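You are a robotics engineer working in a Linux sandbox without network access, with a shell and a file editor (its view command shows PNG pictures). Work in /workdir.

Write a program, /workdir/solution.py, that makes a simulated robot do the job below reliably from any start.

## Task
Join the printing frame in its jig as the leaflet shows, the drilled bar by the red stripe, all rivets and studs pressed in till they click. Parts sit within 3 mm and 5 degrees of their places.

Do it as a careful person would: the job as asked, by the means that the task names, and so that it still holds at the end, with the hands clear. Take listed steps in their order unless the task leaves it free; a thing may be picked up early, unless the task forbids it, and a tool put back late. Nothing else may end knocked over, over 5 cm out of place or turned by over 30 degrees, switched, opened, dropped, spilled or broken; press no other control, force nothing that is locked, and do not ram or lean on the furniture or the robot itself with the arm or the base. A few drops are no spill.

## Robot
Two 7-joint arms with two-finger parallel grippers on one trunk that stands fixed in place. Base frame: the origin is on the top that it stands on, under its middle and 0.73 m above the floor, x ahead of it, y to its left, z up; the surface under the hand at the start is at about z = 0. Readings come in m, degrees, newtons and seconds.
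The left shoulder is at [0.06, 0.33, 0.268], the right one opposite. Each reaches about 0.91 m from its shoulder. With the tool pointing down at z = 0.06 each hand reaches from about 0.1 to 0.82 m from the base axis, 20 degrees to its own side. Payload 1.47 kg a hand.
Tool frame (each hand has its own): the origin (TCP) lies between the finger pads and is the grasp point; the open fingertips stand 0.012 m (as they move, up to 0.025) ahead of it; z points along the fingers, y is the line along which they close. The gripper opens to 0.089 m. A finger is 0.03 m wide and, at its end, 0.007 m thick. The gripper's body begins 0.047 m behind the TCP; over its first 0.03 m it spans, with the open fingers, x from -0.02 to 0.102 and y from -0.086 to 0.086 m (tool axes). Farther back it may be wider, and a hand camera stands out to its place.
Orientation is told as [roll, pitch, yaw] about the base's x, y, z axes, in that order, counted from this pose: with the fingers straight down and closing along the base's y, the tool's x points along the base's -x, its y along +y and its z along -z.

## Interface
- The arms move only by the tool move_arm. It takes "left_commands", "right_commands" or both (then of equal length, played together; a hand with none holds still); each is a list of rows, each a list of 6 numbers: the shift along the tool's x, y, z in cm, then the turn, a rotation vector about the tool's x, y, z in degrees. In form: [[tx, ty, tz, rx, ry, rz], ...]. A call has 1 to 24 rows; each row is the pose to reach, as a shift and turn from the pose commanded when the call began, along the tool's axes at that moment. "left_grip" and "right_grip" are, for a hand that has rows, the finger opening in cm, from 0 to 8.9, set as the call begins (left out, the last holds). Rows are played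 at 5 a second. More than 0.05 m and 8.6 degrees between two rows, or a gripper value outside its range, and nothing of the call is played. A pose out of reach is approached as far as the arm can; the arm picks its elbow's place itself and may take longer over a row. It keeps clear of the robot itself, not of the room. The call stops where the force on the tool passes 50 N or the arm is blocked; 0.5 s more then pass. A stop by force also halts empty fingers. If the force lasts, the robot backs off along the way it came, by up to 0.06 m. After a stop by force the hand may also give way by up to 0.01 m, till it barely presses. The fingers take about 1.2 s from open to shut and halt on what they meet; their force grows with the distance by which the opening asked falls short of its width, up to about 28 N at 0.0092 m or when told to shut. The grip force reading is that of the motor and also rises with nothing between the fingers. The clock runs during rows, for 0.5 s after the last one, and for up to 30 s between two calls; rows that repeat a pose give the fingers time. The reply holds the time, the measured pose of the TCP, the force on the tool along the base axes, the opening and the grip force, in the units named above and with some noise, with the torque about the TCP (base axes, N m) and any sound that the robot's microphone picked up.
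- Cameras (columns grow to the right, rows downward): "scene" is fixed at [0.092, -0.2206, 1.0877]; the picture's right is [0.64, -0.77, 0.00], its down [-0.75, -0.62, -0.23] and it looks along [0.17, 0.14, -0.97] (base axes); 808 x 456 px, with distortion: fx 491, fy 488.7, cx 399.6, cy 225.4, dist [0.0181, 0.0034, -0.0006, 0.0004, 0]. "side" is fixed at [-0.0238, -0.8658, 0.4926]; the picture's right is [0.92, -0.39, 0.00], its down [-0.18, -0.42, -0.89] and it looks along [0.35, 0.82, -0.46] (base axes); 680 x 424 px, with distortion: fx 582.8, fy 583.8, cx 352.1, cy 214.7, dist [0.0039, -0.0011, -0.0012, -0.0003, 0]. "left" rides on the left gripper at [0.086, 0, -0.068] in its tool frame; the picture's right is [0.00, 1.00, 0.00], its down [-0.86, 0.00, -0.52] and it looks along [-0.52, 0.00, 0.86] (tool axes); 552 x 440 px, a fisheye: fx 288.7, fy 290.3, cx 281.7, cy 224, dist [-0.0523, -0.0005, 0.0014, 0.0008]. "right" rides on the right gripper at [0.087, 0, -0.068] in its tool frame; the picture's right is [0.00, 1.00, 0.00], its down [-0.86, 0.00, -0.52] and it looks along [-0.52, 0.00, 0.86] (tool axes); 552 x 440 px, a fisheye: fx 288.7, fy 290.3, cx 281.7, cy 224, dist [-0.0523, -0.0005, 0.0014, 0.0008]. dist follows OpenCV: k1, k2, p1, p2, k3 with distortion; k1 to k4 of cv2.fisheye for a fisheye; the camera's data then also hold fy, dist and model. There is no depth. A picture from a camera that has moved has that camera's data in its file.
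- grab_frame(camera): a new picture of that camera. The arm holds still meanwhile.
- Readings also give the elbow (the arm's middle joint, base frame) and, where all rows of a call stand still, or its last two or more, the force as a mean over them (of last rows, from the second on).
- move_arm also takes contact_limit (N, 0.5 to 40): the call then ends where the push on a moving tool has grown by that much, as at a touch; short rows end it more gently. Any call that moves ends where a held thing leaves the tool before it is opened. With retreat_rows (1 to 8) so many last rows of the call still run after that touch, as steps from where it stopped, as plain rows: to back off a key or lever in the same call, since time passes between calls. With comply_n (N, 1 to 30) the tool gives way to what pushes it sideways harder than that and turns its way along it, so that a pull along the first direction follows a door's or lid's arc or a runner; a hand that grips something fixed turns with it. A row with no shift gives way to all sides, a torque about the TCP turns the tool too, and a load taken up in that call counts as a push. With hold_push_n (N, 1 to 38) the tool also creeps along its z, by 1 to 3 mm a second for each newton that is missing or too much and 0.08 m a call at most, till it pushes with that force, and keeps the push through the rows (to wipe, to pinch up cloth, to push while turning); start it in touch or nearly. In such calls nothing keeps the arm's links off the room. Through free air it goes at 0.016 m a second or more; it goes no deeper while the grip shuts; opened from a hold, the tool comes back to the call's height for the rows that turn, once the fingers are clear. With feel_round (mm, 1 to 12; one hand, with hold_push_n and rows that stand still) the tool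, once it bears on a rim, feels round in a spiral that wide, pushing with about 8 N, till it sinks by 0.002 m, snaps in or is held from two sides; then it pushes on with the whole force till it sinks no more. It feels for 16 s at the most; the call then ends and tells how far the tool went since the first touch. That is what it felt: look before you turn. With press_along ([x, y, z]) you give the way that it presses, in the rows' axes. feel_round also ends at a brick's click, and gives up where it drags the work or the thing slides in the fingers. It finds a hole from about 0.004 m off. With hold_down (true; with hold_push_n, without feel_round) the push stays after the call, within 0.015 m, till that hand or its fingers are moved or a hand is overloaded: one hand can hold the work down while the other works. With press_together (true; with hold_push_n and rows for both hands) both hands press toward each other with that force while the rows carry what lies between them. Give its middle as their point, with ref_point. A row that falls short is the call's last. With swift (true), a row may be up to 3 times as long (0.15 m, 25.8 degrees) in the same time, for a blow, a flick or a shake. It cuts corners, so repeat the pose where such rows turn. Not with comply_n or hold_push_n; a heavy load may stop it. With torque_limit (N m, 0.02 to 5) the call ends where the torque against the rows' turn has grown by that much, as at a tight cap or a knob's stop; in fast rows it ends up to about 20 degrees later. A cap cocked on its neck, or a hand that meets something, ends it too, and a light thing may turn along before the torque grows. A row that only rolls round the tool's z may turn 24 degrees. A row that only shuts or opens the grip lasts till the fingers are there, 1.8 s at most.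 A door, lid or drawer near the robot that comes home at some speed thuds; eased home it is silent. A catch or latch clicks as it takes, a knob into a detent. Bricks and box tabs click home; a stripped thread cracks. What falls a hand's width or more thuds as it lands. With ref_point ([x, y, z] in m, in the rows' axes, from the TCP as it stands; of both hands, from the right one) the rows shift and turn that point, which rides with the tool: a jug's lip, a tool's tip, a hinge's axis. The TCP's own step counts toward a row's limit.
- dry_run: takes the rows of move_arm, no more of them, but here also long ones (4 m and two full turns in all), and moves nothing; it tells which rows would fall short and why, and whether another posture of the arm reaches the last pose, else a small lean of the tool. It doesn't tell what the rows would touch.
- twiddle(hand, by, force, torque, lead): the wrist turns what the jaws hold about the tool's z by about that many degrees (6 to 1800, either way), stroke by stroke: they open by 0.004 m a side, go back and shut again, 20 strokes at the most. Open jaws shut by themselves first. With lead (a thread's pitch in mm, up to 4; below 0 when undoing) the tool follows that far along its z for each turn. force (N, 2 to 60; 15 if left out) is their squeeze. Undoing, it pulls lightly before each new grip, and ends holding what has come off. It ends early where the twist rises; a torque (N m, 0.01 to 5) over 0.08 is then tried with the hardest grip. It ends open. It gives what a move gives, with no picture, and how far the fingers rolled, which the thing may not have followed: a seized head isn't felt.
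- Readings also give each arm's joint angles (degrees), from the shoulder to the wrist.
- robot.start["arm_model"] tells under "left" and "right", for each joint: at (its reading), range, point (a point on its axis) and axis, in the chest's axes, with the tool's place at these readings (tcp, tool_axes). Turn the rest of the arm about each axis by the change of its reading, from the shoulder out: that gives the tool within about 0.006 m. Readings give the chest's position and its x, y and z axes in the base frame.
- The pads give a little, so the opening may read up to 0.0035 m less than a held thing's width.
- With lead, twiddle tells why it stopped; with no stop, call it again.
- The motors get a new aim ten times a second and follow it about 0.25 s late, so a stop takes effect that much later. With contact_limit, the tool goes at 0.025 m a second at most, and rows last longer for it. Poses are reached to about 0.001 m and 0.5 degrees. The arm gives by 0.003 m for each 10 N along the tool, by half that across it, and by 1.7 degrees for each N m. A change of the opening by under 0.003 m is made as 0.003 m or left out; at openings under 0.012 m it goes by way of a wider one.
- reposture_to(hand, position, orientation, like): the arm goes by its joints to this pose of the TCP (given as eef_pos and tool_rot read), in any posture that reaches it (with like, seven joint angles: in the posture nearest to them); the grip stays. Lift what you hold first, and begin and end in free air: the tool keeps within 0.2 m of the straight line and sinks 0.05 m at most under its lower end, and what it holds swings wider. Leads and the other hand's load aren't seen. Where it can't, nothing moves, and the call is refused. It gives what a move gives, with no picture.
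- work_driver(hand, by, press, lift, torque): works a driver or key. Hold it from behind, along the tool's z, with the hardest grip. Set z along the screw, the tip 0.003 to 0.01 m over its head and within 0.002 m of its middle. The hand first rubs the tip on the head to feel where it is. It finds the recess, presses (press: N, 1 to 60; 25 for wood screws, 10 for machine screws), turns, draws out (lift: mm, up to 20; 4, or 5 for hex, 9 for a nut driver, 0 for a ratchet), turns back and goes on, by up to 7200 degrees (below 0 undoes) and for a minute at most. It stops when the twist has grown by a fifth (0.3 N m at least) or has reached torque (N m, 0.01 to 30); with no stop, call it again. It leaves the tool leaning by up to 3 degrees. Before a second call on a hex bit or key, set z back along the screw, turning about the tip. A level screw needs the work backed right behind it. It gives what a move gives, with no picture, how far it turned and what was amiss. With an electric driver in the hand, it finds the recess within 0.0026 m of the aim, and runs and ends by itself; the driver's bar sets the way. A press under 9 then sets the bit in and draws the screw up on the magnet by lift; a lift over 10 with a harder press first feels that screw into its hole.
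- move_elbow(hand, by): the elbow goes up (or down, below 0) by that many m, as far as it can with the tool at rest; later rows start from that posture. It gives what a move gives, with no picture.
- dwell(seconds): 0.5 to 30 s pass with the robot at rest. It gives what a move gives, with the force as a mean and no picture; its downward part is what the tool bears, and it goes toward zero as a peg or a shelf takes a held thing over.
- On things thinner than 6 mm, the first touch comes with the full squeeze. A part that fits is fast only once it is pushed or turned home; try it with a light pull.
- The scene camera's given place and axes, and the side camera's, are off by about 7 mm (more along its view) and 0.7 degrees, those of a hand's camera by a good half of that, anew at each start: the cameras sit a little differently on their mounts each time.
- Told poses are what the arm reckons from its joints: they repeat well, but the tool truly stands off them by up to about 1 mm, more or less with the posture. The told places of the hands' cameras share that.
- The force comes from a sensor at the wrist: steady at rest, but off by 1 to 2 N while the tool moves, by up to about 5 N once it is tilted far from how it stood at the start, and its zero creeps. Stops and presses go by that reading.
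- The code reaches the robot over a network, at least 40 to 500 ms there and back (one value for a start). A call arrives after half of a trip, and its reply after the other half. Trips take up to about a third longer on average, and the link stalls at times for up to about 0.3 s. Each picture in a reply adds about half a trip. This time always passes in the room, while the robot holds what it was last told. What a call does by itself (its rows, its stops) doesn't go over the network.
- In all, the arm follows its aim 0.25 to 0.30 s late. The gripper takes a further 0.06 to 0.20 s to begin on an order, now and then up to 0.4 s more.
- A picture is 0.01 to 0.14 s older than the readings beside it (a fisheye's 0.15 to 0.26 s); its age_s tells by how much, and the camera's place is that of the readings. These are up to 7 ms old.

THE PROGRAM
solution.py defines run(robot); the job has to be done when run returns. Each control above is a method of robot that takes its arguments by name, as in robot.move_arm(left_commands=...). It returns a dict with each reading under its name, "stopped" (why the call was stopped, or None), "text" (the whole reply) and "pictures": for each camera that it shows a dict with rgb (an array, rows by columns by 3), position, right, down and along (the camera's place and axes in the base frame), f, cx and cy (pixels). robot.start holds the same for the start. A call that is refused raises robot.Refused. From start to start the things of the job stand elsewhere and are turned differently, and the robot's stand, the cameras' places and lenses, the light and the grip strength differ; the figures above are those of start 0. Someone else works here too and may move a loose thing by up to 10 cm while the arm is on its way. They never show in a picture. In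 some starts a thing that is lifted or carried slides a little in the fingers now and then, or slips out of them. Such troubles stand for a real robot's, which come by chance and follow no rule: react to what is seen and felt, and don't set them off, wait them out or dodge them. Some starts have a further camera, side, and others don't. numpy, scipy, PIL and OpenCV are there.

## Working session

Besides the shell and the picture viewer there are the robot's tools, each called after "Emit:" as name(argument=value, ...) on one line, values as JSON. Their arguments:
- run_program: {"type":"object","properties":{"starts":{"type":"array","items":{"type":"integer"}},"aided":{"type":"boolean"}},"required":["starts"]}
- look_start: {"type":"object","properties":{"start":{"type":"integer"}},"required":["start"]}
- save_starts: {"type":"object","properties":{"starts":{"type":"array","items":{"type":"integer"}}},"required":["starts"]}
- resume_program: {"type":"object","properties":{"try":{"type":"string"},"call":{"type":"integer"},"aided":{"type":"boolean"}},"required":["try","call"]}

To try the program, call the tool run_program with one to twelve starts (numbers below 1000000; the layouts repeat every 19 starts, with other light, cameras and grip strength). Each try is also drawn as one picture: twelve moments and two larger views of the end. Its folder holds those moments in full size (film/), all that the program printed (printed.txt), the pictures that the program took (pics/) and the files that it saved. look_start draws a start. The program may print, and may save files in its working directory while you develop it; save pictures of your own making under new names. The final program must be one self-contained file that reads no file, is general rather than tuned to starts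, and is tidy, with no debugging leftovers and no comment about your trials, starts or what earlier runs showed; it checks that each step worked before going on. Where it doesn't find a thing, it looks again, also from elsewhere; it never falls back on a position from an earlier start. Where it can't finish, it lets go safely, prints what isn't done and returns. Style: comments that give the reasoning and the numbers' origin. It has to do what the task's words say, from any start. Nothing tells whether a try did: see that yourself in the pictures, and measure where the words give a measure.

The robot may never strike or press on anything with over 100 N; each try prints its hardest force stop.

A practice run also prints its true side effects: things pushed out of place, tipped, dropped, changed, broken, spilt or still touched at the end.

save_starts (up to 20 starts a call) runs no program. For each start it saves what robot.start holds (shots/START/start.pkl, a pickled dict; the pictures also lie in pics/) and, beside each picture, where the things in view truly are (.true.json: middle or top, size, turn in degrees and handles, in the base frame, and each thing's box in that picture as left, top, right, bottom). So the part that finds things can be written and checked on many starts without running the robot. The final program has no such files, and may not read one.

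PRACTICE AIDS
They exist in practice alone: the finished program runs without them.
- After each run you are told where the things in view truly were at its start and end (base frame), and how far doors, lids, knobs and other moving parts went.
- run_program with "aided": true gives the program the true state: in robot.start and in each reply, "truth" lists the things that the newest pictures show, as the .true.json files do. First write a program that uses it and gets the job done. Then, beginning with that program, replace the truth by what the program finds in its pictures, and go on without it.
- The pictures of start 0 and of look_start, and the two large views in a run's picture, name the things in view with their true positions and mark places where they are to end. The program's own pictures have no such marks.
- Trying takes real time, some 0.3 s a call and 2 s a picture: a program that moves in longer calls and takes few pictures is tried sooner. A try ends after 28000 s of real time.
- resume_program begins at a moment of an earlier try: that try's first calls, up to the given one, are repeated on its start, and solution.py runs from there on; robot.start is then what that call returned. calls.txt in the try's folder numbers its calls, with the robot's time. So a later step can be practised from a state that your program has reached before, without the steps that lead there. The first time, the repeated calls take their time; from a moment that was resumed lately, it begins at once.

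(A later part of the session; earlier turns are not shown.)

```bash
cd /workdir && cat src/g_job.py src/z_run.py
```

```text
# ---------------------------------------------------------------------------
# The job
# ---------------------------------------------------------------------------

ATTEMPTS = 16  # at one step, before the job is given up

# How far things may seem off from close by; that takes in the arm's own error in the posture.
SEEN_CLOSE = np.array([3 * MM, 3 * MM, 1.5 * MM, 0.006, 0.006, 0.02])
BAR_BELOW = np.array([5 * MM, 5 * MM, 1 * MM, 0.015, 0.015, 0.03])
PIN_BELOW = np.array([2 * MM, 2 * MM, 0.3 * MM, 0.001, 0.001, 0.01])
BAR_IN_HAND = np.array([4 * MM, 0.3 * MM, 3 * MM, 0.005, 0.08, 0.005])
PIN_IN_HAND = np.array([1 * MM, 0.3 * MM, 0.7 * MM, 0.01, 0.03, 0.01])
BAR_IN_JIG = np.array([1 * MM, 3 * MM, HELD, HELD, HELD, 0.03])
PIN_IN_HOLE = np.array([0.5 * MM, 0.5 * MM, 4 * MM, 0.02, 0.02, 0.001])


class Job:
    def __init__(self, robot):
        self.scene = Scene()
        self.left, self.right = self.arms = [Arm(robot, name, self.scene) for name in ("left", "right")]
        self.left.other, self.right.other = self.right, self.left
        self.done = set()
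        self.attempts = collections.Counter()
        self.misses = 0  # grasps that have failed in a row
        self.tried = []  # where parts were reached for since the last step was done
        self.leads = []  # places to look at again, where a part was lost or laid down
        self.bearings = {}  # the pictures by which each arm's camera was calibrated
        self.in_doubt = False  # whether the jig and what is in it have to be looked over
        self.closed_up = False

    def undone(self):
        return [name for name in STEPS if name not in self.done]

    def work(self):
        """Goes through the steps. After trouble it backs off, looks again and carries on from what it sees."""
        while True:
            name = (self.undone() + ["last look"])[0]
            self.attempts[name] += 1
            if self.attempts[name] > ATTEMPTS:
                return
            checkpoint(self, name)
            try:
                for arm in self.arms:
                    arm.back_off()
                self.get_bearings()
                if self.in_doubt or name not in STEPS:
                    self.look_over()
                if not self.undone():
                    return
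                self.do_step(self.undone()[0])
            except Trouble as trouble:
                print("%s: %s" % (name, trouble))
                note('TROUBLE', trouble)
                self.leads += trouble.places
                self.in_doubt = True

    def do_step(self, name):
        scene, kind = self.scene, STEPS[name][0]
        if name not in scene.built:
            arm = self.holder()
            if arm is None:
                self.make_ready(name)
                arm = self.fetch(name)
            if arm is None:
                return
            arm.tries += 1
            plan = arm.load.kind == kind and arm.tries < 3 and self.plan_set(arm, arm.load, name)
            if not plan:
                return self.lay_down(arm)
            (self.set_bar if kind in BARS else self.set_pin)(arm, name, *plan[1])
        if kind in PINS:
            self.press_pin(name)
        self.done.add(name)
        self.tried = []

    def finish(self):
        """Lays down what is still held, and takes both hands away."""
        for arm in self.arms:
            for action in (Arm.back_off, self.lay_down, Arm.park):
                try:
                    if arm.load or action != self.lay_down:
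                        action(arm)
                except Trouble as trouble:
                    print("at the end: %s" % trouble)

    def holder(self):
        return next((arm for arm in self.arms if arm.load), None)

    def use(self, arm):
        if not arm.other.parked():
            arm.other.park()
        return arm

    def arms_for(self, point):
        """Both arms, the one on the point's side first."""
        return self.arms if point[1] > 0 else self.arms[::-1]

    # -- finding

    def find_jig(self, arm, distance, pitches):
        """Finds the jig, wherever it has got to, and returns the pictures of it."""
        scene, turn = self.scene, 11 * sum(self.attempts.values()) - 11
        for y in (None, 0, -0.2, 0.2):
            rough = scene.jig if y is None else find_jig(arm.inspect(np.array([0.33, y, 0]), 0.38, [20], turn))
            if rough:
                views = arm.inspect(rough.position, distance, pitches, turn)
                jig = find_jig(views)
                if jig:
                    scene.move_jig(jig)
                    return views
        raise Trouble("the jig isn't to be seen")

    def get_bearings(self):
        """Learns from the jig how each hand's camera sits, and finds the leaflet in the same pictures."""
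        scene = self.scene
        for arm in self.arms:
            if arm.name not in self.bearings:
                views = self.find_jig(self.use(arm), 0.31, (20, -15, 20, 0, 20))
                calibrate(arm.camera, views, scene.jig)
                self.bearings[arm.name] = views
                if len(self.bearings) == 2:
                    scene.leaflet = find_leaflet(sum(self.bearings.values(), [])) or BACK_OF_TABLE

    def look_over(self):
        """Measures the jig and the parts in it anew. What isn't in its place has to be done again."""
        scene = self.scene
        views = self.find_jig(self.holder() or self.use(self.busiest()), 0.3, (5, 5, 5))
        # What has clicked in doesn't come out again.
        fast = [other for name in self.done if STEPS[name][0] in PINS for other in (name, *scene.pierced(name))]
        for name in list(scene.built):
            if not self.sight_built(views, scene.jig.T, name) and name not in fast:
                self.leads.append(scene.built.pop(name).position)
                self.done.discard(name)
                self.closed_up = False
        self.in_doubt = False

    def busiest(self):
        return self.right if self.left.parked() else self.left

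    def survey(self, spot, kind, turn):
        """Looks at the table round a spot from four sides, for bars or for pins."""
        scene, radius = self.scene, 0.22
        spot = np.r_[np.clip(spot[:2], (0.2, -0.5), (0.5, 0.45)), 0.02]
        views = self.use(self.arms_for(spot)[0]).inspect(spot, 0.32, (0, 0, 0, 0), turn)
        if kind in BARS:
            scene.forget(BARS, spot, radius)
            count = sum(max(scene.missing(other), 0) for other in BARS)
            scene.loose += find_bars(views, scene.things(), spot, radius, max(count, 1))
        else:
            board = find_board(views)
            if board and np.linalg.norm(board.position - spot) < radius + 0.05:
                scene.board = board
            self.find_pins(views, spot, radius)
        note('survey', np.round(spot, 2), [(t.kind, tw(t.T)) for t in scene.loose])

    def find_pins(self, views, spot, radius):
        """The pins round a spot, in place of those known there: first the standing ones, then the surest."""
        scene = self.scene
        earlier = scene.forget(PINS, spot, radius)
        holes = apply(scene.board.T, np.array(BOARD_HOLES) * MM) if scene.board else []
        pins = pins_in_holes(views, [at for at in holes if np.abs(at - spot)[:2].max() < radius], scene.things())
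        for kind in PINS:
            # Something else may have been taken for a pin, so one more than is missing is looked for.
            while sum(pin.kind == kind for pin in pins) <= scene.missing(kind):
                known = scene.things() + pins
                unclaimed = [pin for pin in earlier if pin.kind == kind and room_around(pin.position[None], 0, pins) > 0]
                pin = loose_pin(views, itertools.chain(unclaimed, likely_pins(views, kind, known, spot, radius)), known)
                if pin is None:
                    break
                pins.append(pin)
        scene.loose = pins + scene.loose
        return pins

    def doubt(self, part):
        """How often the hand has gone for a part at this very place, and the step still isn't done."""
        return sum(np.linalg.norm(place - part.position) < 8 * MM for place in self.tried)

    def seek(self, kind, turn):
        """The loose parts of a kind, the most promising first.

        It looks where parts were lost, and then farther and farther off till there is a promising one.
        """
        def known():
            return sorted((part for part in self.scene.loose if part.kind == kind), key=self.doubt)

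        home = np.array(LAID_OUT["bars" if kind in BARS else "pins"])
        last = self.leads[-1][:2] if self.leads else home
        spots = [home] + sorted(np.array(ELSEWHERE), key=lambda spot: np.linalg.norm(spot - last))
        while self.leads or (spots and all(self.doubt(part) == 4 for part in known())):
            spot = self.leads.pop() if self.leads else spots.pop(0)
            self.leads = [lead for lead in self.leads if np.linalg.norm(lead[:2] - spot[:2]) > 0.08]
            self.survey(spot, kind, turn)
        if not known():
            raise Trouble("no %s is to be seen" % kind)
        return known()

    def inspect_pin(self, arm, pin, turn):
        """The pin, measured from close by and from three sides, as are its neighbours."""
        scene = self.scene
        views = self.use(arm).inspect(pin.position, 0.18, (-12, -12, -12), turn)
        if scene.board and scene.board.gap(pin.position) < 0.06:
            board, share = best_fit([scene.board], views, SEEN_CLOSE, (8, 5, 3), scene.things(but=scene.board))
            note('board', tw(inv(scene.board.T) @ board.T), 'support %.2f' % share)
            if share < 0.45:
                scene.board = None
                scene.forget(PINS, board.position, 0.2)
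                raise Trouble("the rivets' board isn't where it was", board.position)
            scene.board = board
        found = [other for other in self.find_pins(views, pin.position, 0.045) if other.kind == pin.kind]
        if not found:
            raise Trouble("a %s isn't where it was" % pin.kind, *[pin.position] * (scene.missing(pin.kind) > 0))
        found = min(found, key=lambda other: np.linalg.norm(other.position - pin.position))
        note('pin', tw(pin.T)[:3], '->', tw(found.T)[:3], np.round(-found.T[:3, 2], 2), np.round(pin_evidence(found, views, scene.things(but=found)), 2))
        return found

    def sight_jig(self, view):
        """The jig's pose as the arm has to take it in the posture of this view."""
        scene = self.scene
        jig, share = best_fit([scene.jig], [view], SEEN_CLOSE, (8, 5, 3, 3), scene.things(but=scene.jig))
        note('jig', tw(inv(scene.jig.T) @ jig.T), 'support %.2f' % share)
        if share < 0.4:
            raise Trouble("the jig isn't where it was")
        return jig.T

    def sight_built(self, views, jig, name):
        """Whether views that show the jig at the pose `jig` show a part in its place; it is measured if so."""
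        scene = self.scene
        part, place, change = scene.built[name], jig @ STEPS[name][1], jig @ inv(scene.jig.T)
        others = [thing.at(change @ thing.T) for thing in scene.things(but=part)]
        local = inv(place) @ change @ part.T
        if part.kind in BARS:
            # Only long bars can have slid inward; lengthwise the stops leave 1.3 mm of play.
            local[0, 3], inward = 0, -np.sign(STEPS[name][1][1, 3]) * Y
            guesses = [part.at(place @ shifted(local, by * MM * inward)) for by in (0, 7, 14)]
            seen, share = best_fit(guesses, views, BAR_IN_JIG, (6, 4, 3), others, place[:3, :3], 0.6)
            local = inv(place) @ seen.T
            local[0, 3] = np.clip(local[0, 3], -1.3 * MM, 1.3 * MM)
        else:
            guesses = [part.at(shifted(place, by * MM * Z)) for by in (1, 7, 13)]
            seen, share = best_fit(guesses, views, PIN_IN_HOLE, (6, 4, 3), others, enough=0.5)
            local = inv(place) @ seen.T
        note('built', name, tw(inv(place) @ seen.T), 'support %.2f' % share)
        there = share > (0.5 if part.kind in BARS else 0.22)
        if there:
            scene.built[name] = part.at(scene.place(name) @ local)
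        return there

    def sight_hole(self, view, name):
        """The mouth of the hole for a pin, as the arm has to take it in the posture of this view."""
        scene = self.scene
        jig, place, holes = self.sight_jig(view), scene.place(name), []
        for other in scene.pierced(name):
            self.sight_built([view], jig, other)
            bar = scene.built[other]
            marks = apply(bar.T, [solid.middle for solid in bar.solids if solid.marking])
            holes.append(marks[np.linalg.norm(marks - place[:3, 3], axis=1).argmin()])
        # At a corner the pin has to pass the holes of two bars.
        place[:2, 3] = np.mean(holes, axis=0)[:2]
        note('hole', np.round(apply(inv(scene.place(name)), holes) / MM, 1).tolist())
        return jig @ inv(scene.jig.T) @ place

    def sight_load(self, arm):
        """Measures how the held part sits in the fingers, and returns the picture."""
        view, load = arm.look(), arm.load
        view.held = []
        if load.kind in BARS:
            slides = [(0, 0, 0), (0, 0, 5), (0, 0, -5), (0, 6, 0), (8, 0, 0), (-8, 0, 0), (0, 0, 11), (0, 0, -11)]
            spread, reaches, enough, least = BAR_IN_HAND, (14, 8, 5, 3, 3), 0.6, 0.4
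        else:
            slides = [(0, 0, 0), (3, 0, 0), (-3, 0, 0), (0, 3, 0)]
            spread, reaches, enough, least = PIN_IN_HAND, (8, 5, 3, 3), 0.4, 0.15
        pad = pose(fingertip(arm.opening) * Z - 8 * MM * Z)  # a part slides on the pads, and pivots there
        guesses = [load.at(view.tool @ pad @ pose((x * MM, 0, z * MM), rot(Y, turn)) @ inv(pad) @ load.T)
                   for x, z, turn in slides]
        seen, share = best_fit(guesses, [view], spread, reaches, self.scene.things(), view.tool[:3, :3], enough)
        note('in hand', np.round((apply(inv(view.tool), seen.position) - load.position) / MM, 1), tw(inv(view.tool) @ seen.T @ inv(load.T))[3:], 'support %.2f' % share)
        if share < least:
            raise Trouble("the %s has shifted in the fingers" % load.kind)
        arm.load, view.held = seen.at(inv(view.tool) @ seen.T), [seen]
        return view

    # -- taking parts

    def plan_set(self, arm, load, name, start=None):
        """For putting in a held part: (cost, (its pose at its place as it is let go, postures)), or None."""
        things, place = self.scene.things(), self.scene.place(name)
        if load.kind in BARS:
            opening, lift, ways = 0.038, 0.07, [upright(0, 0, 0, yaw) for yaw in (0, 180)]
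        else:
            width, length = pin_size(load)
            free = free_shank(-load.T[:3, 2], apply(load.T, HEAD_MIDDLE * Z), width, length)
            if free < LEAST_FREE - 1.5 * MM or abs(load.T[1, 2]) > 0.2:
                return None
            out = max(length - free + 1.5 * MM, 2.5 * MM)  # the last 2 mm are left to the press
< truncated lines 297-337 >
... rough = [(cost, grip, parts[0]) for cost, grip in bar_grips(parts[0])]
            else:
                parts = [self.inspect_pin(arm, parts[0], turn)]
                pin, others = parts[0], scene.things(but=parts[0])
                direct, rough = (((cost, grip, pin) for cost, grip in pin_grips(pin, others, to_insert))
                                 for to_insert in (True, False))
                # The slope of a pin that leans with its shank up can't be measured well enough.
                direct = direct if pin.T[2, 2] > 0.1 else ()
            best = self.plan_take(arm, direct, name) or self.plan_take(arm, rough)
            if kind in PINS and (not best or self.misses > 2) and pin.T[2, 2] < 0.9 and self.drag(arm, pin):
                return None
            if best:
                return self.take(arm, *best[0], best[1])
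        raise Trouble("there is no way to take a %s" % kind)

    def take(self, arm, grip, part, postures):
        scene, others, is_bar = self.scene, self.scene.things(but=part), part.kind in BARS
        note('take', part.kind, tw(grip.load.T)[:3], np.round(-grip.load.T[:3, 2], 2), 'opening %.1f' % (grip.opening / MM), 'tool', np.round(grip.T[:3, 2], 2))
        arm.set_opening(grip.opening)
        arm.travel(postures[0])
        scene.loose = [other for other in scene.loose if other is not part]
        self.misses += 1
        with losing(part.position):
            if not is_bar:
                arm.ease(shifted(grip.T, 0.04 * Z))
            spread, reaches = (BAR_BELOW, (10, 6, 4, 3)) if is_bar else (PIN_BELOW, (8, 5, 3, 3))
            seen, share = best_fit([part], [arm.look()], spread, reaches, others)
            note('below', np.round((seen.position - part.position) / MM, 1), tw(seen.T @ inv(part.T))[3:], 'support %.2f' % share)
            if share < (0.5 if is_bar else 0.3):
                raise Trouble("the %s isn't where it was" % part.kind)
            turn = Rotation.from_matrix((seen.T @ inv(part.T))[:3, :3]).as_rotvec(degrees=True)[2]
            T = upright(*seen.position[:2], 0, turn) @ shifted(grip.T, -part.position * [1, 1, 0])
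            arm.ease(shifted(T, 0.028 * Z))
            # A touch on the last 2 mm is the table, which is a little nearer than it looked.
            if arm.feel(T, 1.5 * MM) and arm.T[2, 3] > T[2, 3] + 2 * MM:
                raise Trouble("the fingers met something on their way to the %s" % part.kind)
            arm.set_opening(0)
            note('width %.1f of %.1f' % (arm.opening / MM, grip.width / MM))
            least = grip.width if is_bar else pin_size(part)[0]
            if not least - 4 * MM < arm.opening < grip.width + 2.5 * MM:
                arm.set_opening(grip.opening)
                raise Trouble("the fingers missed the %s" % part.kind)
        off = (inv(arm.T) @ T)[:3, 3] * [1, 0, 1]
        arm.load, arm.tries, self.misses = grip.load.at(shifted(grip.load.T, off)), 0, 0
        arm.ease(shifted(T, 0.025 * Z), 30)
        arm.move(shifted(T, 0.07 * Z))
        return arm

    def drag(self, arm, pin):
        """Draws a pin out of a spot that is too tight for the fingers. Returns whether there was a way."""
        scene, others = self.scene, self.scene.things(but=pin)
        best = cheapest((cost, (T, way), lambda T=T: arm.plan_reach(T, 0, others, 0.06))
                        for cost, T, way in pin_drags(pin, others))
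        if not best:
            return False
        (T, way), postures = best
        note('drag', tw(T)[:3], np.round(way / MM), np.round(T[:3, 0], 2))
        arm.set_opening(0)
        arm.travel(postures[0])
        scene.loose, self.misses = [other for other in scene.loose if other is not pin], 0
        with losing(pin.position):
            arm.ease(shifted(T, 0.012 * Z))
            if not arm.feel(shifted(T, -3 * MM * Z), 0.6 * MM, 2):
                raise Trouble("the %s isn't where it was" % pin.kind)
        arm.push(5, np.outer(np.linspace(-0.2, 1, 24).clip(0), way))
        scene.loose.insert(0, pin.at(shifted(pin.T, way / 2)))
        arm.move(shifted(arm.aim, 0.06 * Z))
        return True

    def lay_down(self, arm):
        """Lays the held part on a free spot, turned toward the way in which it is best taken."""
        scene, load, things = self.scene, arm.load, self.scene.things()
        opening = arm.opening + (4 * MM if load.kind in BARS else 8 * MM)
        hand, part = hand_shape(opening).points, apply(load.T, skin(load.solids, 10 * MM))
        if load.kind in BARS:
            rests = bar_rests(load, scene.jig)
        else:
            rests = pin_rests(load, arm.T[:3, 3] * [1, 1, 0], things)
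        options = []
        for cost, floor, T in rests:
            hand_low, part_low = (apply(T, points)[:, 2].min() for points in (hand, part))
            T = shifted(T, (floor - min(hand_low - 1.2 * MM, part_low)) * Z)
            if room_around(apply(T, part) + 8 * MM * Z, 0, things) > 6 * MM:
                fall = max(part_low - hand_low + 1.2 * MM, 0)
                options.append((cost + fall / (4 * MM), (T, fall), lambda T=T: arm.plan_reach(T, opening, things, 0.06)))
        best = cheapest(options)
        if not best:
            raise Trouble("there is no room to lay down the %s" % load.kind)
        (T, fall), postures = best
        note('lay down', tw(T @ load.T)[:3], np.round(-(T @ load.T)[:3, 2], 2), 'fall %.1f' % (fall / MM), 'tool', np.round(T[:3, 2], 2))
        arm.travel(postures[0])
        arm.ease(shifted(T, 0.02 * Z))
        spare = (2.5 + TIMBER * (load.kind in BARS)) * MM  # the timber board may not reach that far
        arm.feel(shifted(T, -spare * Z) if fall == 0 else T, 1 * MM)
        note('at', (arm.T[2, 3] - T[2, 3]) / MM)
        lying = arm.let_go(opening)
        if load.kind in BARS:
            self.leads.append(lying.position)
        else:
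            scene.loose.insert(0, lying)
        arm.feel(arm.aim @ pose(-0.02 * Z), 2 * MM, 10)
        arm.move(shifted(arm.aim, 0.05 * Z))

    # -- putting parts in

    def make_ready(self, name):
        """Brings the long bars to where the next part needs them."""
        scene, kind = self.scene, STEPS[name][0]
        if kind == "short bar":
            for other in LONG_BARS:
                ends = apply(inv(scene.jig.T) @ scene.built[other].T, [0.117 * X, -0.117 * X])
                inward = abs(STEPS[other][1][1, 3]) - np.abs(ends[:, 1]).min()
                if inward > (0.7 * MM if self.attempts[name] == 1 else 0):
                    self.shove(other, inward + 1.3 * MM)
        # With the plain bar slid toward the drilled one, the frame's 3.2 mm of play is gone, and
        # the laps' holes are in line.
        if kind in PINS and not self.closed_up:
            self.shove("plain long bar", -3.2 * MM)
            self.closed_up = True

    def shove(self, name, outward):
        """Slides a long bar outward or inward with one of the open fingers, till it bears on something."""
        scene, bar = self.scene, self.scene.built[name]
        for arm in self.arms:
            self.use(arm)
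            best = cheapest((cost, grip.T, lambda T=grip.T: arm.plan_reach(T, 0.04, scene.things(), 0.07))
                            for cost, grip in bar_grips(bar))
            if best:
                break
        else:
            raise Trouble("there is no way to slide the %s" % name)
        T, postures = best
        arm.set_opening(0.04)
        arm.travel(postures[0])
        T = self.sight_jig(arm.look()) @ inv(scene.jig.T) @ T
        way = scene.jig.T[:3, 1] * np.sign(outward * STEPS[name][1][1, 3])
        if arm.feel(T, 3 * MM, 4):
            raise Trouble("the fingers met something beside the %s" % name)
        # The finger starts 7 mm from the bar; 2 mm more make sure of the touch.
        arm.feel(shifted(T, (9 * MM + abs(outward)) * way), 0.6 * MM)
        note('shoved', (arm.T[:3, 3] - T[:3, 3]) @ way / MM)
        arm.move(shifted(arm.aim, -6 * MM * way))
        arm.move(shifted(arm.aim, 0.07 * Z))
        scene.built[name] = bar.at(shifted(bar.T, (abs(outward) - 1 * MM) * way))
        view = arm.look()
        self.sight_built([view], self.sight_jig(view), name)

    def set_bar(self, arm, name, way, postures):
        scene, short = self.scene, arm.load.kind == "short bar"
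        local = STEPS[name][1] @ way
        arm.travel(postures[0])
        arm.ease(shifted(self.sight_jig(self.sight_load(arm)) @ local @ inv(arm.load.T), 0.032 * Z))
        jig = self.sight_jig(self.sight_load(arm))
        T = jig @ local @ inv(arm.load.T)
        if hand_room(T, hand_shape(0.038), scene.things()) < 0 or T[2, 2] > -0.8:
            raise Trouble("the %s has slid too far in the fingers" % name)
        outward = jig[:3, :3] @ unit(local[:3, 3] * [1, 1, 0])
        self.lower_bar(arm, T, outward)
        # Long bars are slid out against their stops, which leaves the short ones 1.9 mm of play.
        # A short bar is slid to the middle, and takes a long one along that is too far its way.
        slide = (0.2 if short else 2.3) * MM
        arm.feel(shifted(T, slide * outward + 0.5 * MM * Z), 0.5 * MM, 8)
        note('slid', tw(inv(jig @ local) @ arm.T @ arm.load.T))
        place = shifted(scene.jig.T @ local, min(slide, 1.3 * MM) * outward)
        scene.built[name] = arm.let_go(0.038).at(place)
        arm.ease(shifted(T, 0.025 * Z))
        arm.move(shifted(T, 0.07 * Z))
        view = arm.look()
        if not self.sight_built([view], self.sight_jig(view), name) or apart(scene.built[name].T, place)[0] > 4 * MM:
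            raise Trouble("the %s doesn't seem to lie in its place" % name)

    def lower_bar(self, arm, T, outward):
        """Lowers the held bar to the tool pose T, and feels for the gap if it lands on something.

        A long bar has room on its inner side. A short one has the long ones' shoulders there, and
        lands on them 12 mm too high, or 24 mm if it is off lengthwise too. Between those heights
        it can only be on the lead-in of the stops.
        """
        short = arm.load.kind == "short bar"
        out, height = (1 if short else -1.5) * MM, 0.027
        for aside in (0, 0, 1.4, -1.4, 2.8, -2.8):
            U = shifted(T, out * outward + aside * MM * np.cross(Z, outward))
            arm.ease(shifted(U, height * Z))
            arm.feel(shifted(U, -4.5 * MM * Z), limit=8)
            height = arm.T[2, 3] - T[2, 3]
            note('down', 'out %.1f aside %.1f' % (out / MM, aside), np.round((arm.T[:3, 3] - T[:3, 3]) @ np.array([outward, np.cross(Z, outward), Z]).T / MM, 1))
            if height < 5 * MM:
                return
            arm.ease(shifted(U, (height + 2 * MM) * Z - 1 * MM * outward))
            if short and height < 13 * MM:
                arm.feel(shifted(arm.aim, 3.5 * MM * outward), 0.3 * MM)
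                out = (arm.aim - T)[:3, 3] @ outward + 0.4 * MM  # that much more squares it to both stops
            elif short:
                out += 1 * MM if height > 19 * MM else -0.7 * MM
            height += 2 * MM
        raise Trouble("the %s doesn't go down into its place" % arm.load.kind)

    def set_pin(self, arm, name, way, postures):
        scene, (width, length) = self.scene, pin_size(arm.load)
        depth = length - way[2, 3]
        arm.travel(postures[0])
        arm.ease(shifted(scene.place(name) @ way @ inv(arm.load.T), (depth + 12 * MM) * Z))
        hole = self.sight_hole(self.sight_load(arm), name)
        T = hole @ way @ inv(arm.load.T)
        # The tapered tip finds the hole from 2 mm off. The camera can hardly tell how the pin leans
        # between the pads, so further tries go mostly along them.
        sideways = T[:3, 1] * MM
        along = np.cross(Z, sideways)
        for x, y in ((0, 0), (-2, 0), (2, 0), (0, 2), (0, -2), (-4, 0), (4, 0), (-6.5, 0), (6.5, 0)):
            U = shifted(T, x * along + y * sideways)
            arm.ease(shifted(U, (depth + 4 * MM) * Z))
            arm.feel(U, 0.8 * MM, 7)
            sunk = depth - (arm.T[2, 3] - U[2, 3])
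            note('tip', (x, y), 'sunk %.1f of %.1f' % (sunk / MM, depth / MM))
            if sunk > min(6 * MM, depth - 1 * MM):
                break
            arm.ease(shifted(U, (depth + 4 * MM) * Z))
        else:
            self.closed_up = False
            raise Trouble("the %s doesn't find its hole" % name)
        scene.built[name] = arm.let_go(width + 10 * MM).at(scene.place(name))
        arm.ease(shifted(U, 0.02 * Z))
        arm.move(shifted(U, 0.05 * Z))
        view = arm.look()
        if not self.sight_built([view], self.sight_jig(view), name):
            raise Trouble("the %s doesn't seem to stand in its hole" % name)

    def press_pin(self, name):
        """Presses a pin home with the tips of the shut fingers."""
        scene, pin = self.scene, self.scene.built[name]
        height = (pin.solids[0].corners[:, 2].max() + fingertip(0)) * Z
        for arm in (self.busiest(), self.busiest().other):
            self.use(arm)
            poses = [looking_down(scene.place(name)[:3, 3] + height, yaw) for yaw in range(0, 360, 30)]
            best = cheapest((0, T, lambda T=T: arm.plan_reach(T, 0, scene.things(but=pin), 0.06)) for T in poses)
            if best:
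                break
        else:
            raise Trouble("there is no way to press the %s" % name)
        T, postures = best
        arm.set_opening(0)
        arm.travel(postures[0])
        T = pose(self.sight_hole(arm.look(), name)[:3, 3] + height, T[:3, :3])
        arm.ease(shifted(T, 0.022 * Z))
        if not arm.feel(shifted(T, -3 * MM * Z)):
            del scene.built[name]
            raise Trouble("the %s isn't in its hole" % name, T[:3, 3])
        note('touch', np.round((arm.T[:3, 3] - T[:3, 3]) / MM, 1))
        # A pin stands 1.6 mm proud till it clicks in, which takes up to about 35 N.
        for force in (20, 38, 38):
            if arm.T[2, 3] > T[2, 3] + 4.5 * MM:
                # Its tip stands on the rim of the lower bar's hole, and is stirred in.
                middle = (T[:3, 3] - arm.aim[:3, 3]) * [1, 1, 0]
                arm.push(4, [middle + 3 * MM * np.sin(k * np.pi / 23) * rot(Z, 45 * k) @ X for k in range(24)])
                note('stirred', np.round((arm.T[:3, 3] - T[:3, 3]) / MM, 1), arm.force)
            arm.push(force, np.zeros((9, 3)))
            clicked, proud = re.search(r"heard:.*(snap|click)", arm.reply["text"]), arm.T[2, 3] - T[2, 3]
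            note('pressed', force, bool(clicked), np.round((arm.T[:3, 3] - T[:3, 3]) / MM, 1), arm.force)
            if clicked:
                break
        arm.move(shifted(arm.aim, 0.07 * Z))
        if not clicked and proud > 0.7 * MM:
            raise Trouble("the %s doesn't click in" % name)
        scene.built[name] = pin.at(scene.place(name))


def run(robot):
    job = Job(robot)
    try:
        job.work()
    finally:
        job.finish()
        print("Not done: " + ", ".join(job.undone()) if job.undone() else "The frame is joined.")
```

```bash
cd /workdir && sed -n 245,310p src/g_job.py
```

```text
        there = share > (0.5 if part.kind in BARS else 0.22)
        if there:
            scene.built[name] = part.at(scene.place(name) @ local)
        return there

    def sight_hole(self, view, name):
        """The mouth of the hole for a pin, as the arm has to take it in the posture of this view."""
        scene = self.scene
        jig, place, holes = self.sight_jig(view), scene.place(name), []
        for other in scene.pierced(name):
            self.sight_built([view], jig, other)
            bar = scene.built[other]
            marks = apply(bar.T, [solid.middle for solid in bar.solids if solid.marking])
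            holes.append(marks[np.linalg.norm(marks - place[:3, 3], axis=1).argmin()])
        # At a corner the pin has to pass the holes of two bars.
        place[:2, 3] = np.mean(holes, axis=0)[:2]
        note('hole', np.round(apply(inv(scene.place(name)), holes) / MM, 1).tolist())
        return jig @ inv(scene.jig.T) @ place

    def sight_load(self, arm):
        """Measures how the held part sits in the fingers, and returns the picture."""
        view, load = arm.look(), arm.load
        view.held = []
        if load.kind in BARS:
            slides = [(0, 0, 0), (0, 0, 5), (0, 0, -5), (0, 6, 0), (8, 0, 0), (-8, 0, 0), (0, 0, 11), (0, 0, -11)]
            spread, reaches, enough, least = BAR_IN_HAND, (14, 8, 5, 3, 3), 0.6, 0.4
        else:
            slides = [(0, 0, 0), (3, 0, 0), (-3, 0, 0), (0, 3, 0)]
            spread, reaches, enough, least = PIN_IN_HAND, (8, 5, 3, 3), 0.4, 0.15
        pad = pose(fingertip(arm.opening) * Z - 8 * MM * Z)  # a part slides on the pads, and pivots there
        guesses = [load.at(view.tool @ pad @ pose((x * MM, 0, z * MM), rot(Y, turn)) @ inv(pad) @ load.T)
                   for x, z, turn in slides]
        seen, share = best_fit(guesses, [view], spread, reaches, self.scene.things(), view.tool[:3, :3], enough)
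        note('in hand', np.round((apply(inv(view.tool), seen.position) - load.position) / MM, 1), tw(inv(view.tool) @ seen.T @ inv(load.T))[3:], 'support %.2f' % share)
        if share < least:
            raise Trouble("the %s has shifted in the fingers" % load.kind)
        arm.load, view.held = seen.at(inv(view.tool) @ seen.T), [seen]
        return view

    # -- taking parts

    def plan_set(self, arm, load, name, start=None):
        """For putting in a held part: (cost, (its pose at its place as it is let go, postures)), or None."""
        things, place = self.scene.things(), self.scene.place(name)
        if load.kind in BARS:
            opening, lift, ways = 0.038, 0.07, [upright(0, 0, 0, yaw) for yaw in (0, 180)]
        else:
            width, length = pin_size(load)
            free = free_shank(-load.T[:3, 2], apply(load.T, HEAD_MIDDLE * Z), width, length)
            if free < LEAST_FREE - 1.5 * MM or abs(load.T[1, 2]) > 0.2:
                return None
            out = max(length - free + 1.5 * MM, 2.5 * MM)  # the last 2 mm are left to the press
            opening, lift, ways = width + 10 * MM, 0.05, [upright(0, 0, out, yaw) for yaw in range(0, 360, 20)]

        def planner(way):
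            T = place @ way @ inv(load.T)
            plan = T[2, 2] < -0.3 and arm.plan_reach(T, opening, things, lift, start)
            return plan and (plan[0], (plan[0], (way, plan[1])))

        best = cheapest((0, None, lambda way=way: planner(way)) for way in ways)

    def plan_take(self, arm, choices, name=None):
        """The best of some (cost, grip, part), as ((grip, part), postures), or None.

        With a step's name, the grip must also serve to put the part in.
```

```bash
cd /workdir && cat src/e_room.py
```

```text
# ---------------------------------------------------------------------------
# The room, and moving in it
# ---------------------------------------------------------------------------

class Trouble(Exception):
    """A step that didn't work out, and the places where a part may have got lost over it."""

    def __init__(self, what, *places):
        super().__init__(what)
        self.places = list(places)


@contextlib.contextmanager
def losing(place):
    """Trouble in here means that a part is lost somewhere near this place."""
    try:
        yield
    except Trouble as trouble:
        trouble.places.append(place)
        raise


# The table stands in a corner. With the robot's stand at its nearest, the walls are 0.55 m to
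# the left and 0.75 m ahead. A camera's pole leans back from between the arms, whose own
# columns are 0.1 m thick on feet of 0.13 m.
FIXTURES = Thing("fixtures", [
    box((-900, 900), (540, 900), (-100, 1200), "room"),
    box((740, 900), (-900, 900), (-100, 1200), "room"),
    box((-120, 90), (-50, 50), (0, 120), "room"),
    box((-700, 50), (-40, 40), (0, 1200), "room"),
    *(turned([(0, 68), (215, 50)], "room", (60, y)) for y in (-330, 330))], np.eye(4))

# Long moves stay above whatever lies on the table, seen or not.
CLUTTER = Thing("clutter", [box((130, 740), (-700, 540), (0, 45), "room")], np.eye(4))

WRIST_BALLS = LINK_BALLS[:, 0] >= 4
OUTER_BALLS = LINK_BALLS[:, 0] >= 2
UPPER_BALLS = LINK_BALLS[:, 0] <= 2
LINK_MARGIN = 8 * MM


def skin(solids, spacing):
    """Points along the edges of solids."""
    points = []
    for solid in solids:
        if not solid.marking:
            points.append(solid.corners)
            for a, b in solid.corners[solid.edges[:, :2]]:
                count = int(np.linalg.norm(b - a) / spacing)
                points.append(a + np.linspace(0, 1, count + 2)[1:-1, None] * (b - a))
    return np.vstack(points)


class Hand:
    """The room that a gripper takes up at some opening, with what it holds, in the tool's frame."""

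    def __init__(self, opening, load=None):
        shape = gripper_shape(opening)
        self.thing = Thing("gripper", shape, np.eye(4))
        fingers, body = skin(shape[1:3] + shape[4:6], 6 * MM), skin(shape[:1] + shape[3::3] + shape[7:], 25 * MM)
        held = np.zeros((0, 3)) if load is None else apply(load.T, skin(load.solids, 20 * MM))
        self.fingers, self.points = fingers, np.vstack([fingers, body, held])
        # The body is known less well than the fingers, and is given 4 mm more.
        self.pads = np.r_[np.zeros(len(fingers)), np.full(len(body), 4 * MM), np.zeros(len(held))]


def hand_shape(opening, empty_hand=functools.cache(Hand)):
    return empty_hand(round(float(opening), 4))


def room_around(points, pads, things, far=0.06):
    """Free room round each stack of points (..., n, 3), as far as `far`."""
    flat, pad = points.reshape(-1, 3), np.broadcast_to(pads, points.shape[:-1]).ravel()
    gap = np.full(len(flat), far)
    for thing in things:
        corners = thing.corners()
        beyond = np.maximum(corners.min(0) - flat, flat - corners.max(0)).max(1)
        near = beyond - pad < far
        if near.any():
            gap[near] = np.minimum(gap[near], np.maximum(thing.gap(flat[near]), beyond[near]) - pad[near])
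    return gap.reshape(points.shape[:-1]).min(-1)


def room_between(points, pads, balls, radii, far=0.06):
    """Free room between each stack of points (m, n, 3) and each stack of balls (m or 1, k, 3)."""
    squared = ((points ** 2).sum(2)[:, :, None] + (balls ** 2).sum(2)[:, None]
               - 2 * points @ np.swapaxes(balls, 1, 2))
    return np.minimum((np.sqrt(np.maximum(squared, 0)) - radii - np.reshape(pads, (-1, 1))).min((1, 2)), far)


def hand_room(T, hand, things):
    """Free room round a hand at the tool pose T: to the table and the things."""
    points = apply(T, hand.points)
    room = min((points[:, 2] - hand.pads).min(), room_around(points, hand.pads, [FIXTURES, *things]))
    # Small things could stand between those points, so they are also tried against the solids.
    for thing in things:
        if thing.kind in PINS and np.linalg.norm(thing.position - T[:3, 3]) < 0.25:
            room = min(room, hand.thing.at(T).gap(thing.corners()).min())
    return room


def cheapest(options):
    """The best of some options (cost, label, planner), as (label, plan), or None.

    A planner gives None or (further cost, plan). It is slow, so it is asked only while its option
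    could still win.
    """
    best, least = None, np.inf
    for cost, label, planner in sorted(options, key=lambda option: option[0]):
        if cost + 0.3 > least:
            break
        plan = planner()
        if plan and cost + plan[0] < least:
            best, least = (label, plan[1]), cost + plan[0]
    return best


class Arm:
    """One arm: its readings, its camera, and moves that are checked against the known things."""

    def __init__(self, robot, name, scene):
        self.robot, self.name, self.scene = robot, name, scene
        self.linkage = Linkage(robot.start, name)
        self.side = 1 if name == "left" else -1
        self.other = None
        self.load = None  # the held thing, at its pose in the tool's frame
        self.tries = 0  # at putting it in
        self.read(robot.start)
        self.aim = self.T  # the commanded pose, from which rows are counted
        picture = robot.start["pictures"][name]
        self.camera = Camera(picture["rgb"])
        self.first_view = View(self.camera, picture, self.T, self.opening)
        self.told_mount = inv(self.T) @ self.first_view.told

    def read(self, reply):
        name = self.name
        axes = Rotation.from_euler("xyz", reply[name + "_tool_rot"], degrees=True).as_matrix() @ DOWN
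        self.T = pose(reply[name + "_eef_pos"], axes)
        self.q = np.array(reply[name + "_joint angles"], float)
        self.opening = max(0.0, reply[name + "_width"])
        self.squeeze = reply[name + "_finger_force"]
        self.force = np.array(reply[name + "_ft_force"], float)
        self.reply = reply

    def call(self, control, **arguments):
        reply = getattr(self.robot, control)(**arguments)
        self.read(reply)
        self.other.read(reply)
        if self.load and self.opening < 4 * MM:
            load, self.load, self.aim = self.load, None, self.T
            raise Trouble("the %s has slipped out of the fingers" % load.kind, apply(self.T, load.position))
        return reply

    def look(self):
        self.call("dwell", seconds=0.5)  # a picture is up to 0.26 s old, and the arm swings out first
        picture = self.robot.grab_frame(camera=self.name)["pictures"][self.name]
        view = View(self.camera, picture, self.T, self.opening)
        view.tool = view.told @ inv(self.told_mount)  # finer than the reading, which is rounded
        view.held = [self.load.at(view.tool @ self.load.T)] if self.load else []
        return view

    def hand(self):
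        return Hand(self.opening, self.load)

    # -- planning

    def link_room(self, postures, hand, things):
        """Free room round the links, and between the hand and both arms, for each posture."""
        balls, radii = self.linkage.balls(postures), LINK_BALLS[:, 4]
        tools = self.linkage.tools(postures)
        points = hand.points[::4] @ np.swapaxes(tools[:, :3, :3], 1, 2) + tools[:, None, :3, 3]
        pads, padded = hand.pads[::4], radii + LINK_MARGIN
        other_balls = self.other.linkage.balls(self.other.q)
        other_hand = apply(self.other.T, hand_shape(self.other.opening).points[::4])[None]
        return np.min([
            (balls[..., 2] - padded).min(1),
            room_around(balls[:, OUTER_BALLS][:, 2:], padded[OUTER_BALLS][2:], [FIXTURES, *things]),
            room_between(balls[:, WRIST_BALLS], radii[WRIST_BALLS], balls[:, UPPER_BALLS], radii[UPPER_BALLS]),
            room_between(points, pads, balls[:, ~WRIST_BALLS], radii[~WRIST_BALLS]),
            room_between(balls, padded, other_balls, padded),
            room_between(points, pads, other_balls, padded),
            room_between(other_hand, 0, balls, padded)], axis=0)

    def path_room(self, postures, hand, things):
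        """Free room round the whole arm at each posture of a path."""
        tools = self.linkage.tools(postures)
        points = hand.points[::2] @ np.swapaxes(tools[:, :3, :3], 1, 2) + tools[:, None, :3, 3]
        other_hand = hand_shape(self.other.opening).thing.at(self.other.T)
        return np.min([(points[..., 2] - hand.pads[::2]).min(1),
                       room_around(points, hand.pads[::2], [FIXTURES, other_hand, *things]),
                       self.link_room(postures, hand, things)], axis=0)

    def strain(self, postures):
        """How awkward postures are. Plain ones, far from the limits, are the most predictable."""
        q = np.atleast_2d(postures)
        twisted = (q[:, 0] / 120) ** 2 + (q[:, 2] / 70) ** 2 + (q[:, 4] / 120) ** 2
        return twisted + (np.maximum(25 - self.linkage.slack(q), 0) / 15) ** 2

    def choose(self, poses, hand, things, start=None):
        """Cost and postures for tool poses that are to follow one another by straight moves, or None.

        The last pose is the tight one: the posture is chosen there, and followed backward.
        """
        candidates = self.linkage.postures(poses[-1])
        candidates = candidates[self.linkage.slack(candidates) > 3]
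        if not len(candidates):
            return None
        # A roll of the wrist is a harmless move and counts little.
        way = np.abs(candidates - (self.q if start is None else start)) * [1, 1, 1, 1, 1, 1, 0.25]
        cost = self.strain(candidates) + way.max(1) / 120
        order = np.argsort(cost)[:120:2]
        candidates, cost = candidates[order], cost[order]
        room = self.link_room(candidates, hand, things)
        cost = cost + 2 * (np.maximum(0.03 - room, 0) / 0.03) ** 2
        for k in [k for k in np.argsort(cost) if room[k] > 0][:8:2]:
            chain = [candidates[k]]
            for T in poses[-2::-1]:
                q = self.linkage.follow(chain[0], T)
                if q is None or self.linkage.slack(q) < 3 or self.link_room(q, hand, things)[0] < 0:
                    break
                chain.insert(0, q)
            else:
                return cost[k], chain
        return None

    def plan_reach(self, T, opening, things, lift, start=None):
        """Cost and postures for coming down by `lift` to a tool pose at this opening, or None."""
        hand = hand_shape(opening)
        if hand_room(T, hand, things) < 0.8 * MM:
            return None
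        # Little room under the fingertips is normal; little room beside them is a risk.
        room = min(hand_room(shifted(T, height * Z), hand, things) for height in (5 * MM, 15 * MM, 30 * MM))
        choice = room > 0.8 * MM and self.choose([shifted(T, lift * Z), T], hand, things, start)
        return (choice[0] + 3 * max(1 - room / (5 * MM), 0) ** 2, choice[1]) if choice else None

    def route(self, goal, things):
        """Postures to pass on the way to the goal, so that moves by the joints touch nothing."""
        hand = self.hand()
        ends = self.path_room(np.array([self.q, goal]), hand, things)

        def open_way(a, b):
            share = np.linspace(0, 1, int(np.abs(b - a).max() / 4) + 3)
            path = a + share[:, None] * (b - a)
            # 20 mm of room are asked for, less only near an end that has less itself.
            need = np.min([np.full(len(path), 0.02)]
                          + [room - 2 * MM + 0.0005 * np.abs(path - end).max(1)
                             for room, end in zip(ends, (self.q, goal))], axis=0)
            return (self.path_room(path, hand, things) >= need).all()

        def raised(q, by):
            return self.linkage.follow(q, shifted(self.linkage.tools(q)[0], by * Z))

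        if open_way(self.q, goal):
            return [goal]
        for height in (0.05, 0.1, 0.17):
            way = [self.q, raised(self.q, height), raised(goal, height), goal]
            if all(q is not None and self.linkage.slack(q) > 2 for q in way[1:3]):
                if all(open_way(a, b) for a, b in zip(way, way[1:])):
                    return way[1:]
        # Failing that, two trees of postures grow from both ends till they meet.
        random = np.random.default_rng(0)
        trees = [[[self.q]], [[goal]]]
        for attempt in range(400):
            aim = self.q + random.random() * (goal - self.q) + random.normal(0, 10 + attempt / 8, 7)
            if self.linkage.slack(aim) < 5 or self.path_room(aim[None], hand, things)[0] < 0.03:
                continue
            reached = []
            for tree in trees:
                branch = min(tree, key=lambda way: np.abs(way[-1] - aim).sum())
                if open_way(branch[-1], aim):
                    tree.append(branch + [aim])
                    reached.append(tree[-1])
            if len(reached) == 2:
                return reached[0][1:] + reached[1][-2::-1]
        raise Trouble("the %s arm finds no free way" % self.name)

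    # -- moving

    def swing(self, goal, splits=5):
        """One move by the joints. The robot refuses wide arcs, so those are cut in two."""
        T = self.linkage.tools(goal)[0]
        try:
            reply = self.call("reposture_to", hand=self.name, position=T[:3, 3].tolist(), like=goal.tolist(),
                              orientation=Rotation.from_matrix(T[:3, :3] @ DOWN).as_euler("xyz", True).tolist())
        except self.robot.Refused as refusal:
            if not splits:
                raise Trouble("a move of the %s arm is refused: %s" % (self.name, refusal))
            self.swing((self.q + goal) / 2, splits - 1)
            return self.swing(goal, splits - 1)
        self.aim = self.T if reply["stopped"] else T
        if reply["stopped"]:
            raise Trouble("the %s arm was stopped: %s" % (self.name, reply["stopped"]))

    def travel(self, goal):
        if np.abs(goal - self.q).max() > 0.5:
            for q in self.route(goal, [CLUTTER, *self.scene.things()]):
                self.swing(q)

    def parked(self):
        return self.side * self.T[1, 3] > 0.42 and self.T[2, 3] > 0.24

    def park(self):
        """Takes the hand up and out to its own side, out of the other's way."""
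        hand, things = self.hand(), self.scene.things()
        poses = [looking_down((0.33, 0.44 * self.side, 0.26), yaw * self.side) for yaw in (60, 120, 180)]
        best = cheapest((0, T, lambda T=T: self.choose([T], hand, things)) for T in poses)
        if best:
            self.travel(best[1][0])

    def play(self, poses, opening=None, **options):
        """One call of move_arm through these tool poses. Returns why it stopped, if it did."""
        steps = inv(self.aim) @ np.array(poses)
        rows = np.hstack([100 * steps[:, :3, 3], Rotation.from_matrix(steps[:, :3, :3]).as_rotvec(degrees=True)])
        if opening is not None:
            options[self.name + "_grip"] = 100 * opening
        return self.call("move_arm", **{self.name + "_commands": rows.tolist()}, **options)["stopped"]

    def line(self, T, stride=0.025, **options):
        """A straight move of the tool in rows `stride` long. Returns why it stopped, if it did."""
        start = self.aim
        distance, turn = apart(start, T)
        count = int(np.ceil(max(np.clip(distance / stride, 1, 24), distance / 0.045, turn / 6)))
        stopped = self.play([between(start, T, k / count) for k in range(1, count + 1)], **options)
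        if stopped and distance > 0:  # the commanded pose stays on the line, as far as the tool got
            T = between(start, T, (self.T[:3, 3] - start[:3, 3]) @ (T[:3, 3] - start[:3, 3]) / distance ** 2)
        self.aim = T if apart(self.T, T)[0] < 4 * MM else self.T
        return stopped

    def push(self, force, shifts):
        """Pushes along the fingers with a force, while the tool goes through these shifts."""
        self.play([shifted(self.aim, by) for by in shifts], hold_push_n=force)
        self.aim = self.T

    def set_opening(self, opening):
        self.line(self.aim, opening=opening)

    def feel(self, T, stride=1.2 * MM, limit=3):
        """A slow straight move that ends at a light touch. Returns whether there was one."""
        return bool(self.line(T, stride, contact_limit=limit))

    def move(self, T):
        """A straight move through free air."""
        stopped = self.line(T)
        if stopped:
            raise Trouble("the %s arm was stopped: %s" % (self.name, stopped))

    def ease(self, T, limit=8):
        """A straight move close to things, which should touch none of them."""
        if self.feel(T, 5 * MM, limit):
            raise Trouble("the %s hand met something" % self.name)

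    def let_go(self, opening):
        """Opens the fingers, and returns what they held."""
        part, self.load = self.load.at(self.T @ self.load.T), None
        self.set_opening(opening)
        return part

    def back_off(self):
        """Takes the hand straight up if it is down among the things."""
        low = apply(self.T, self.hand().points)[:, 2].min()
        if low < 0.06:
            self.feel(shifted(self.aim, (0.08 - low) * Z), 4 * MM, 30)

    # -- looking

    def facing(self, target, yaw, pitch, distance):
        """The tool pose that puts a point 8 degrees above the picture's middle, clear of the fingers."""
        R = looking_down(target, yaw, pitch)[:3, :3]
        ray = R @ self.told_mount[:3, :3] @ rot(X, 8) @ Z
        return pose(target - distance * ray - R @ self.told_mount[:3, 3], R)

    def inspect(self, target, distance, pitches, turn=0):
        """Pictures of a point, one for each pitch of the tool, from sides as far apart as is handy."""
        views, taken, hand, things = [], [], self.hand(), self.scene.things()
        large = [thing for thing in things if thing.gap(target) > 2 * MM]
        for pitch in pitches:
            options = []
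            for yaw, farther in itertools.product(np.arange(turn, turn + 360, 30), (1, 1.3)):
                T = self.facing(target, yaw, pitch, distance * farther)
                if hand_room(T, hand, [CLUTTER, *things]) < 0.015:
                    continue
                sight = target + np.linspace(0, 0.7, 40)[:, None] * (apply(T, self.told_mount[:3, 3]) - target)
                alike = sum(np.exp(-(((yaw - other + 180) % 360 - 180) / 55) ** 2) for other in taken)
                options.append((4 * alike + 3 * (farther - 1) + 3 * (room_around(sight, 0, large) < 0), yaw, T))
            best = cheapest((cost, (yaw, T), lambda T=T: self.choose([T], hand, things)) for cost, yaw, T in options)
            if best:
                (yaw, _), chain = best
                self.travel(chain[0])
                taken.append(yaw)
                views.append(self.look())
        if not views:
            raise Trouble("the %s arm can't look at %s" % (self.name, np.round(target, 2)))
        return views
```

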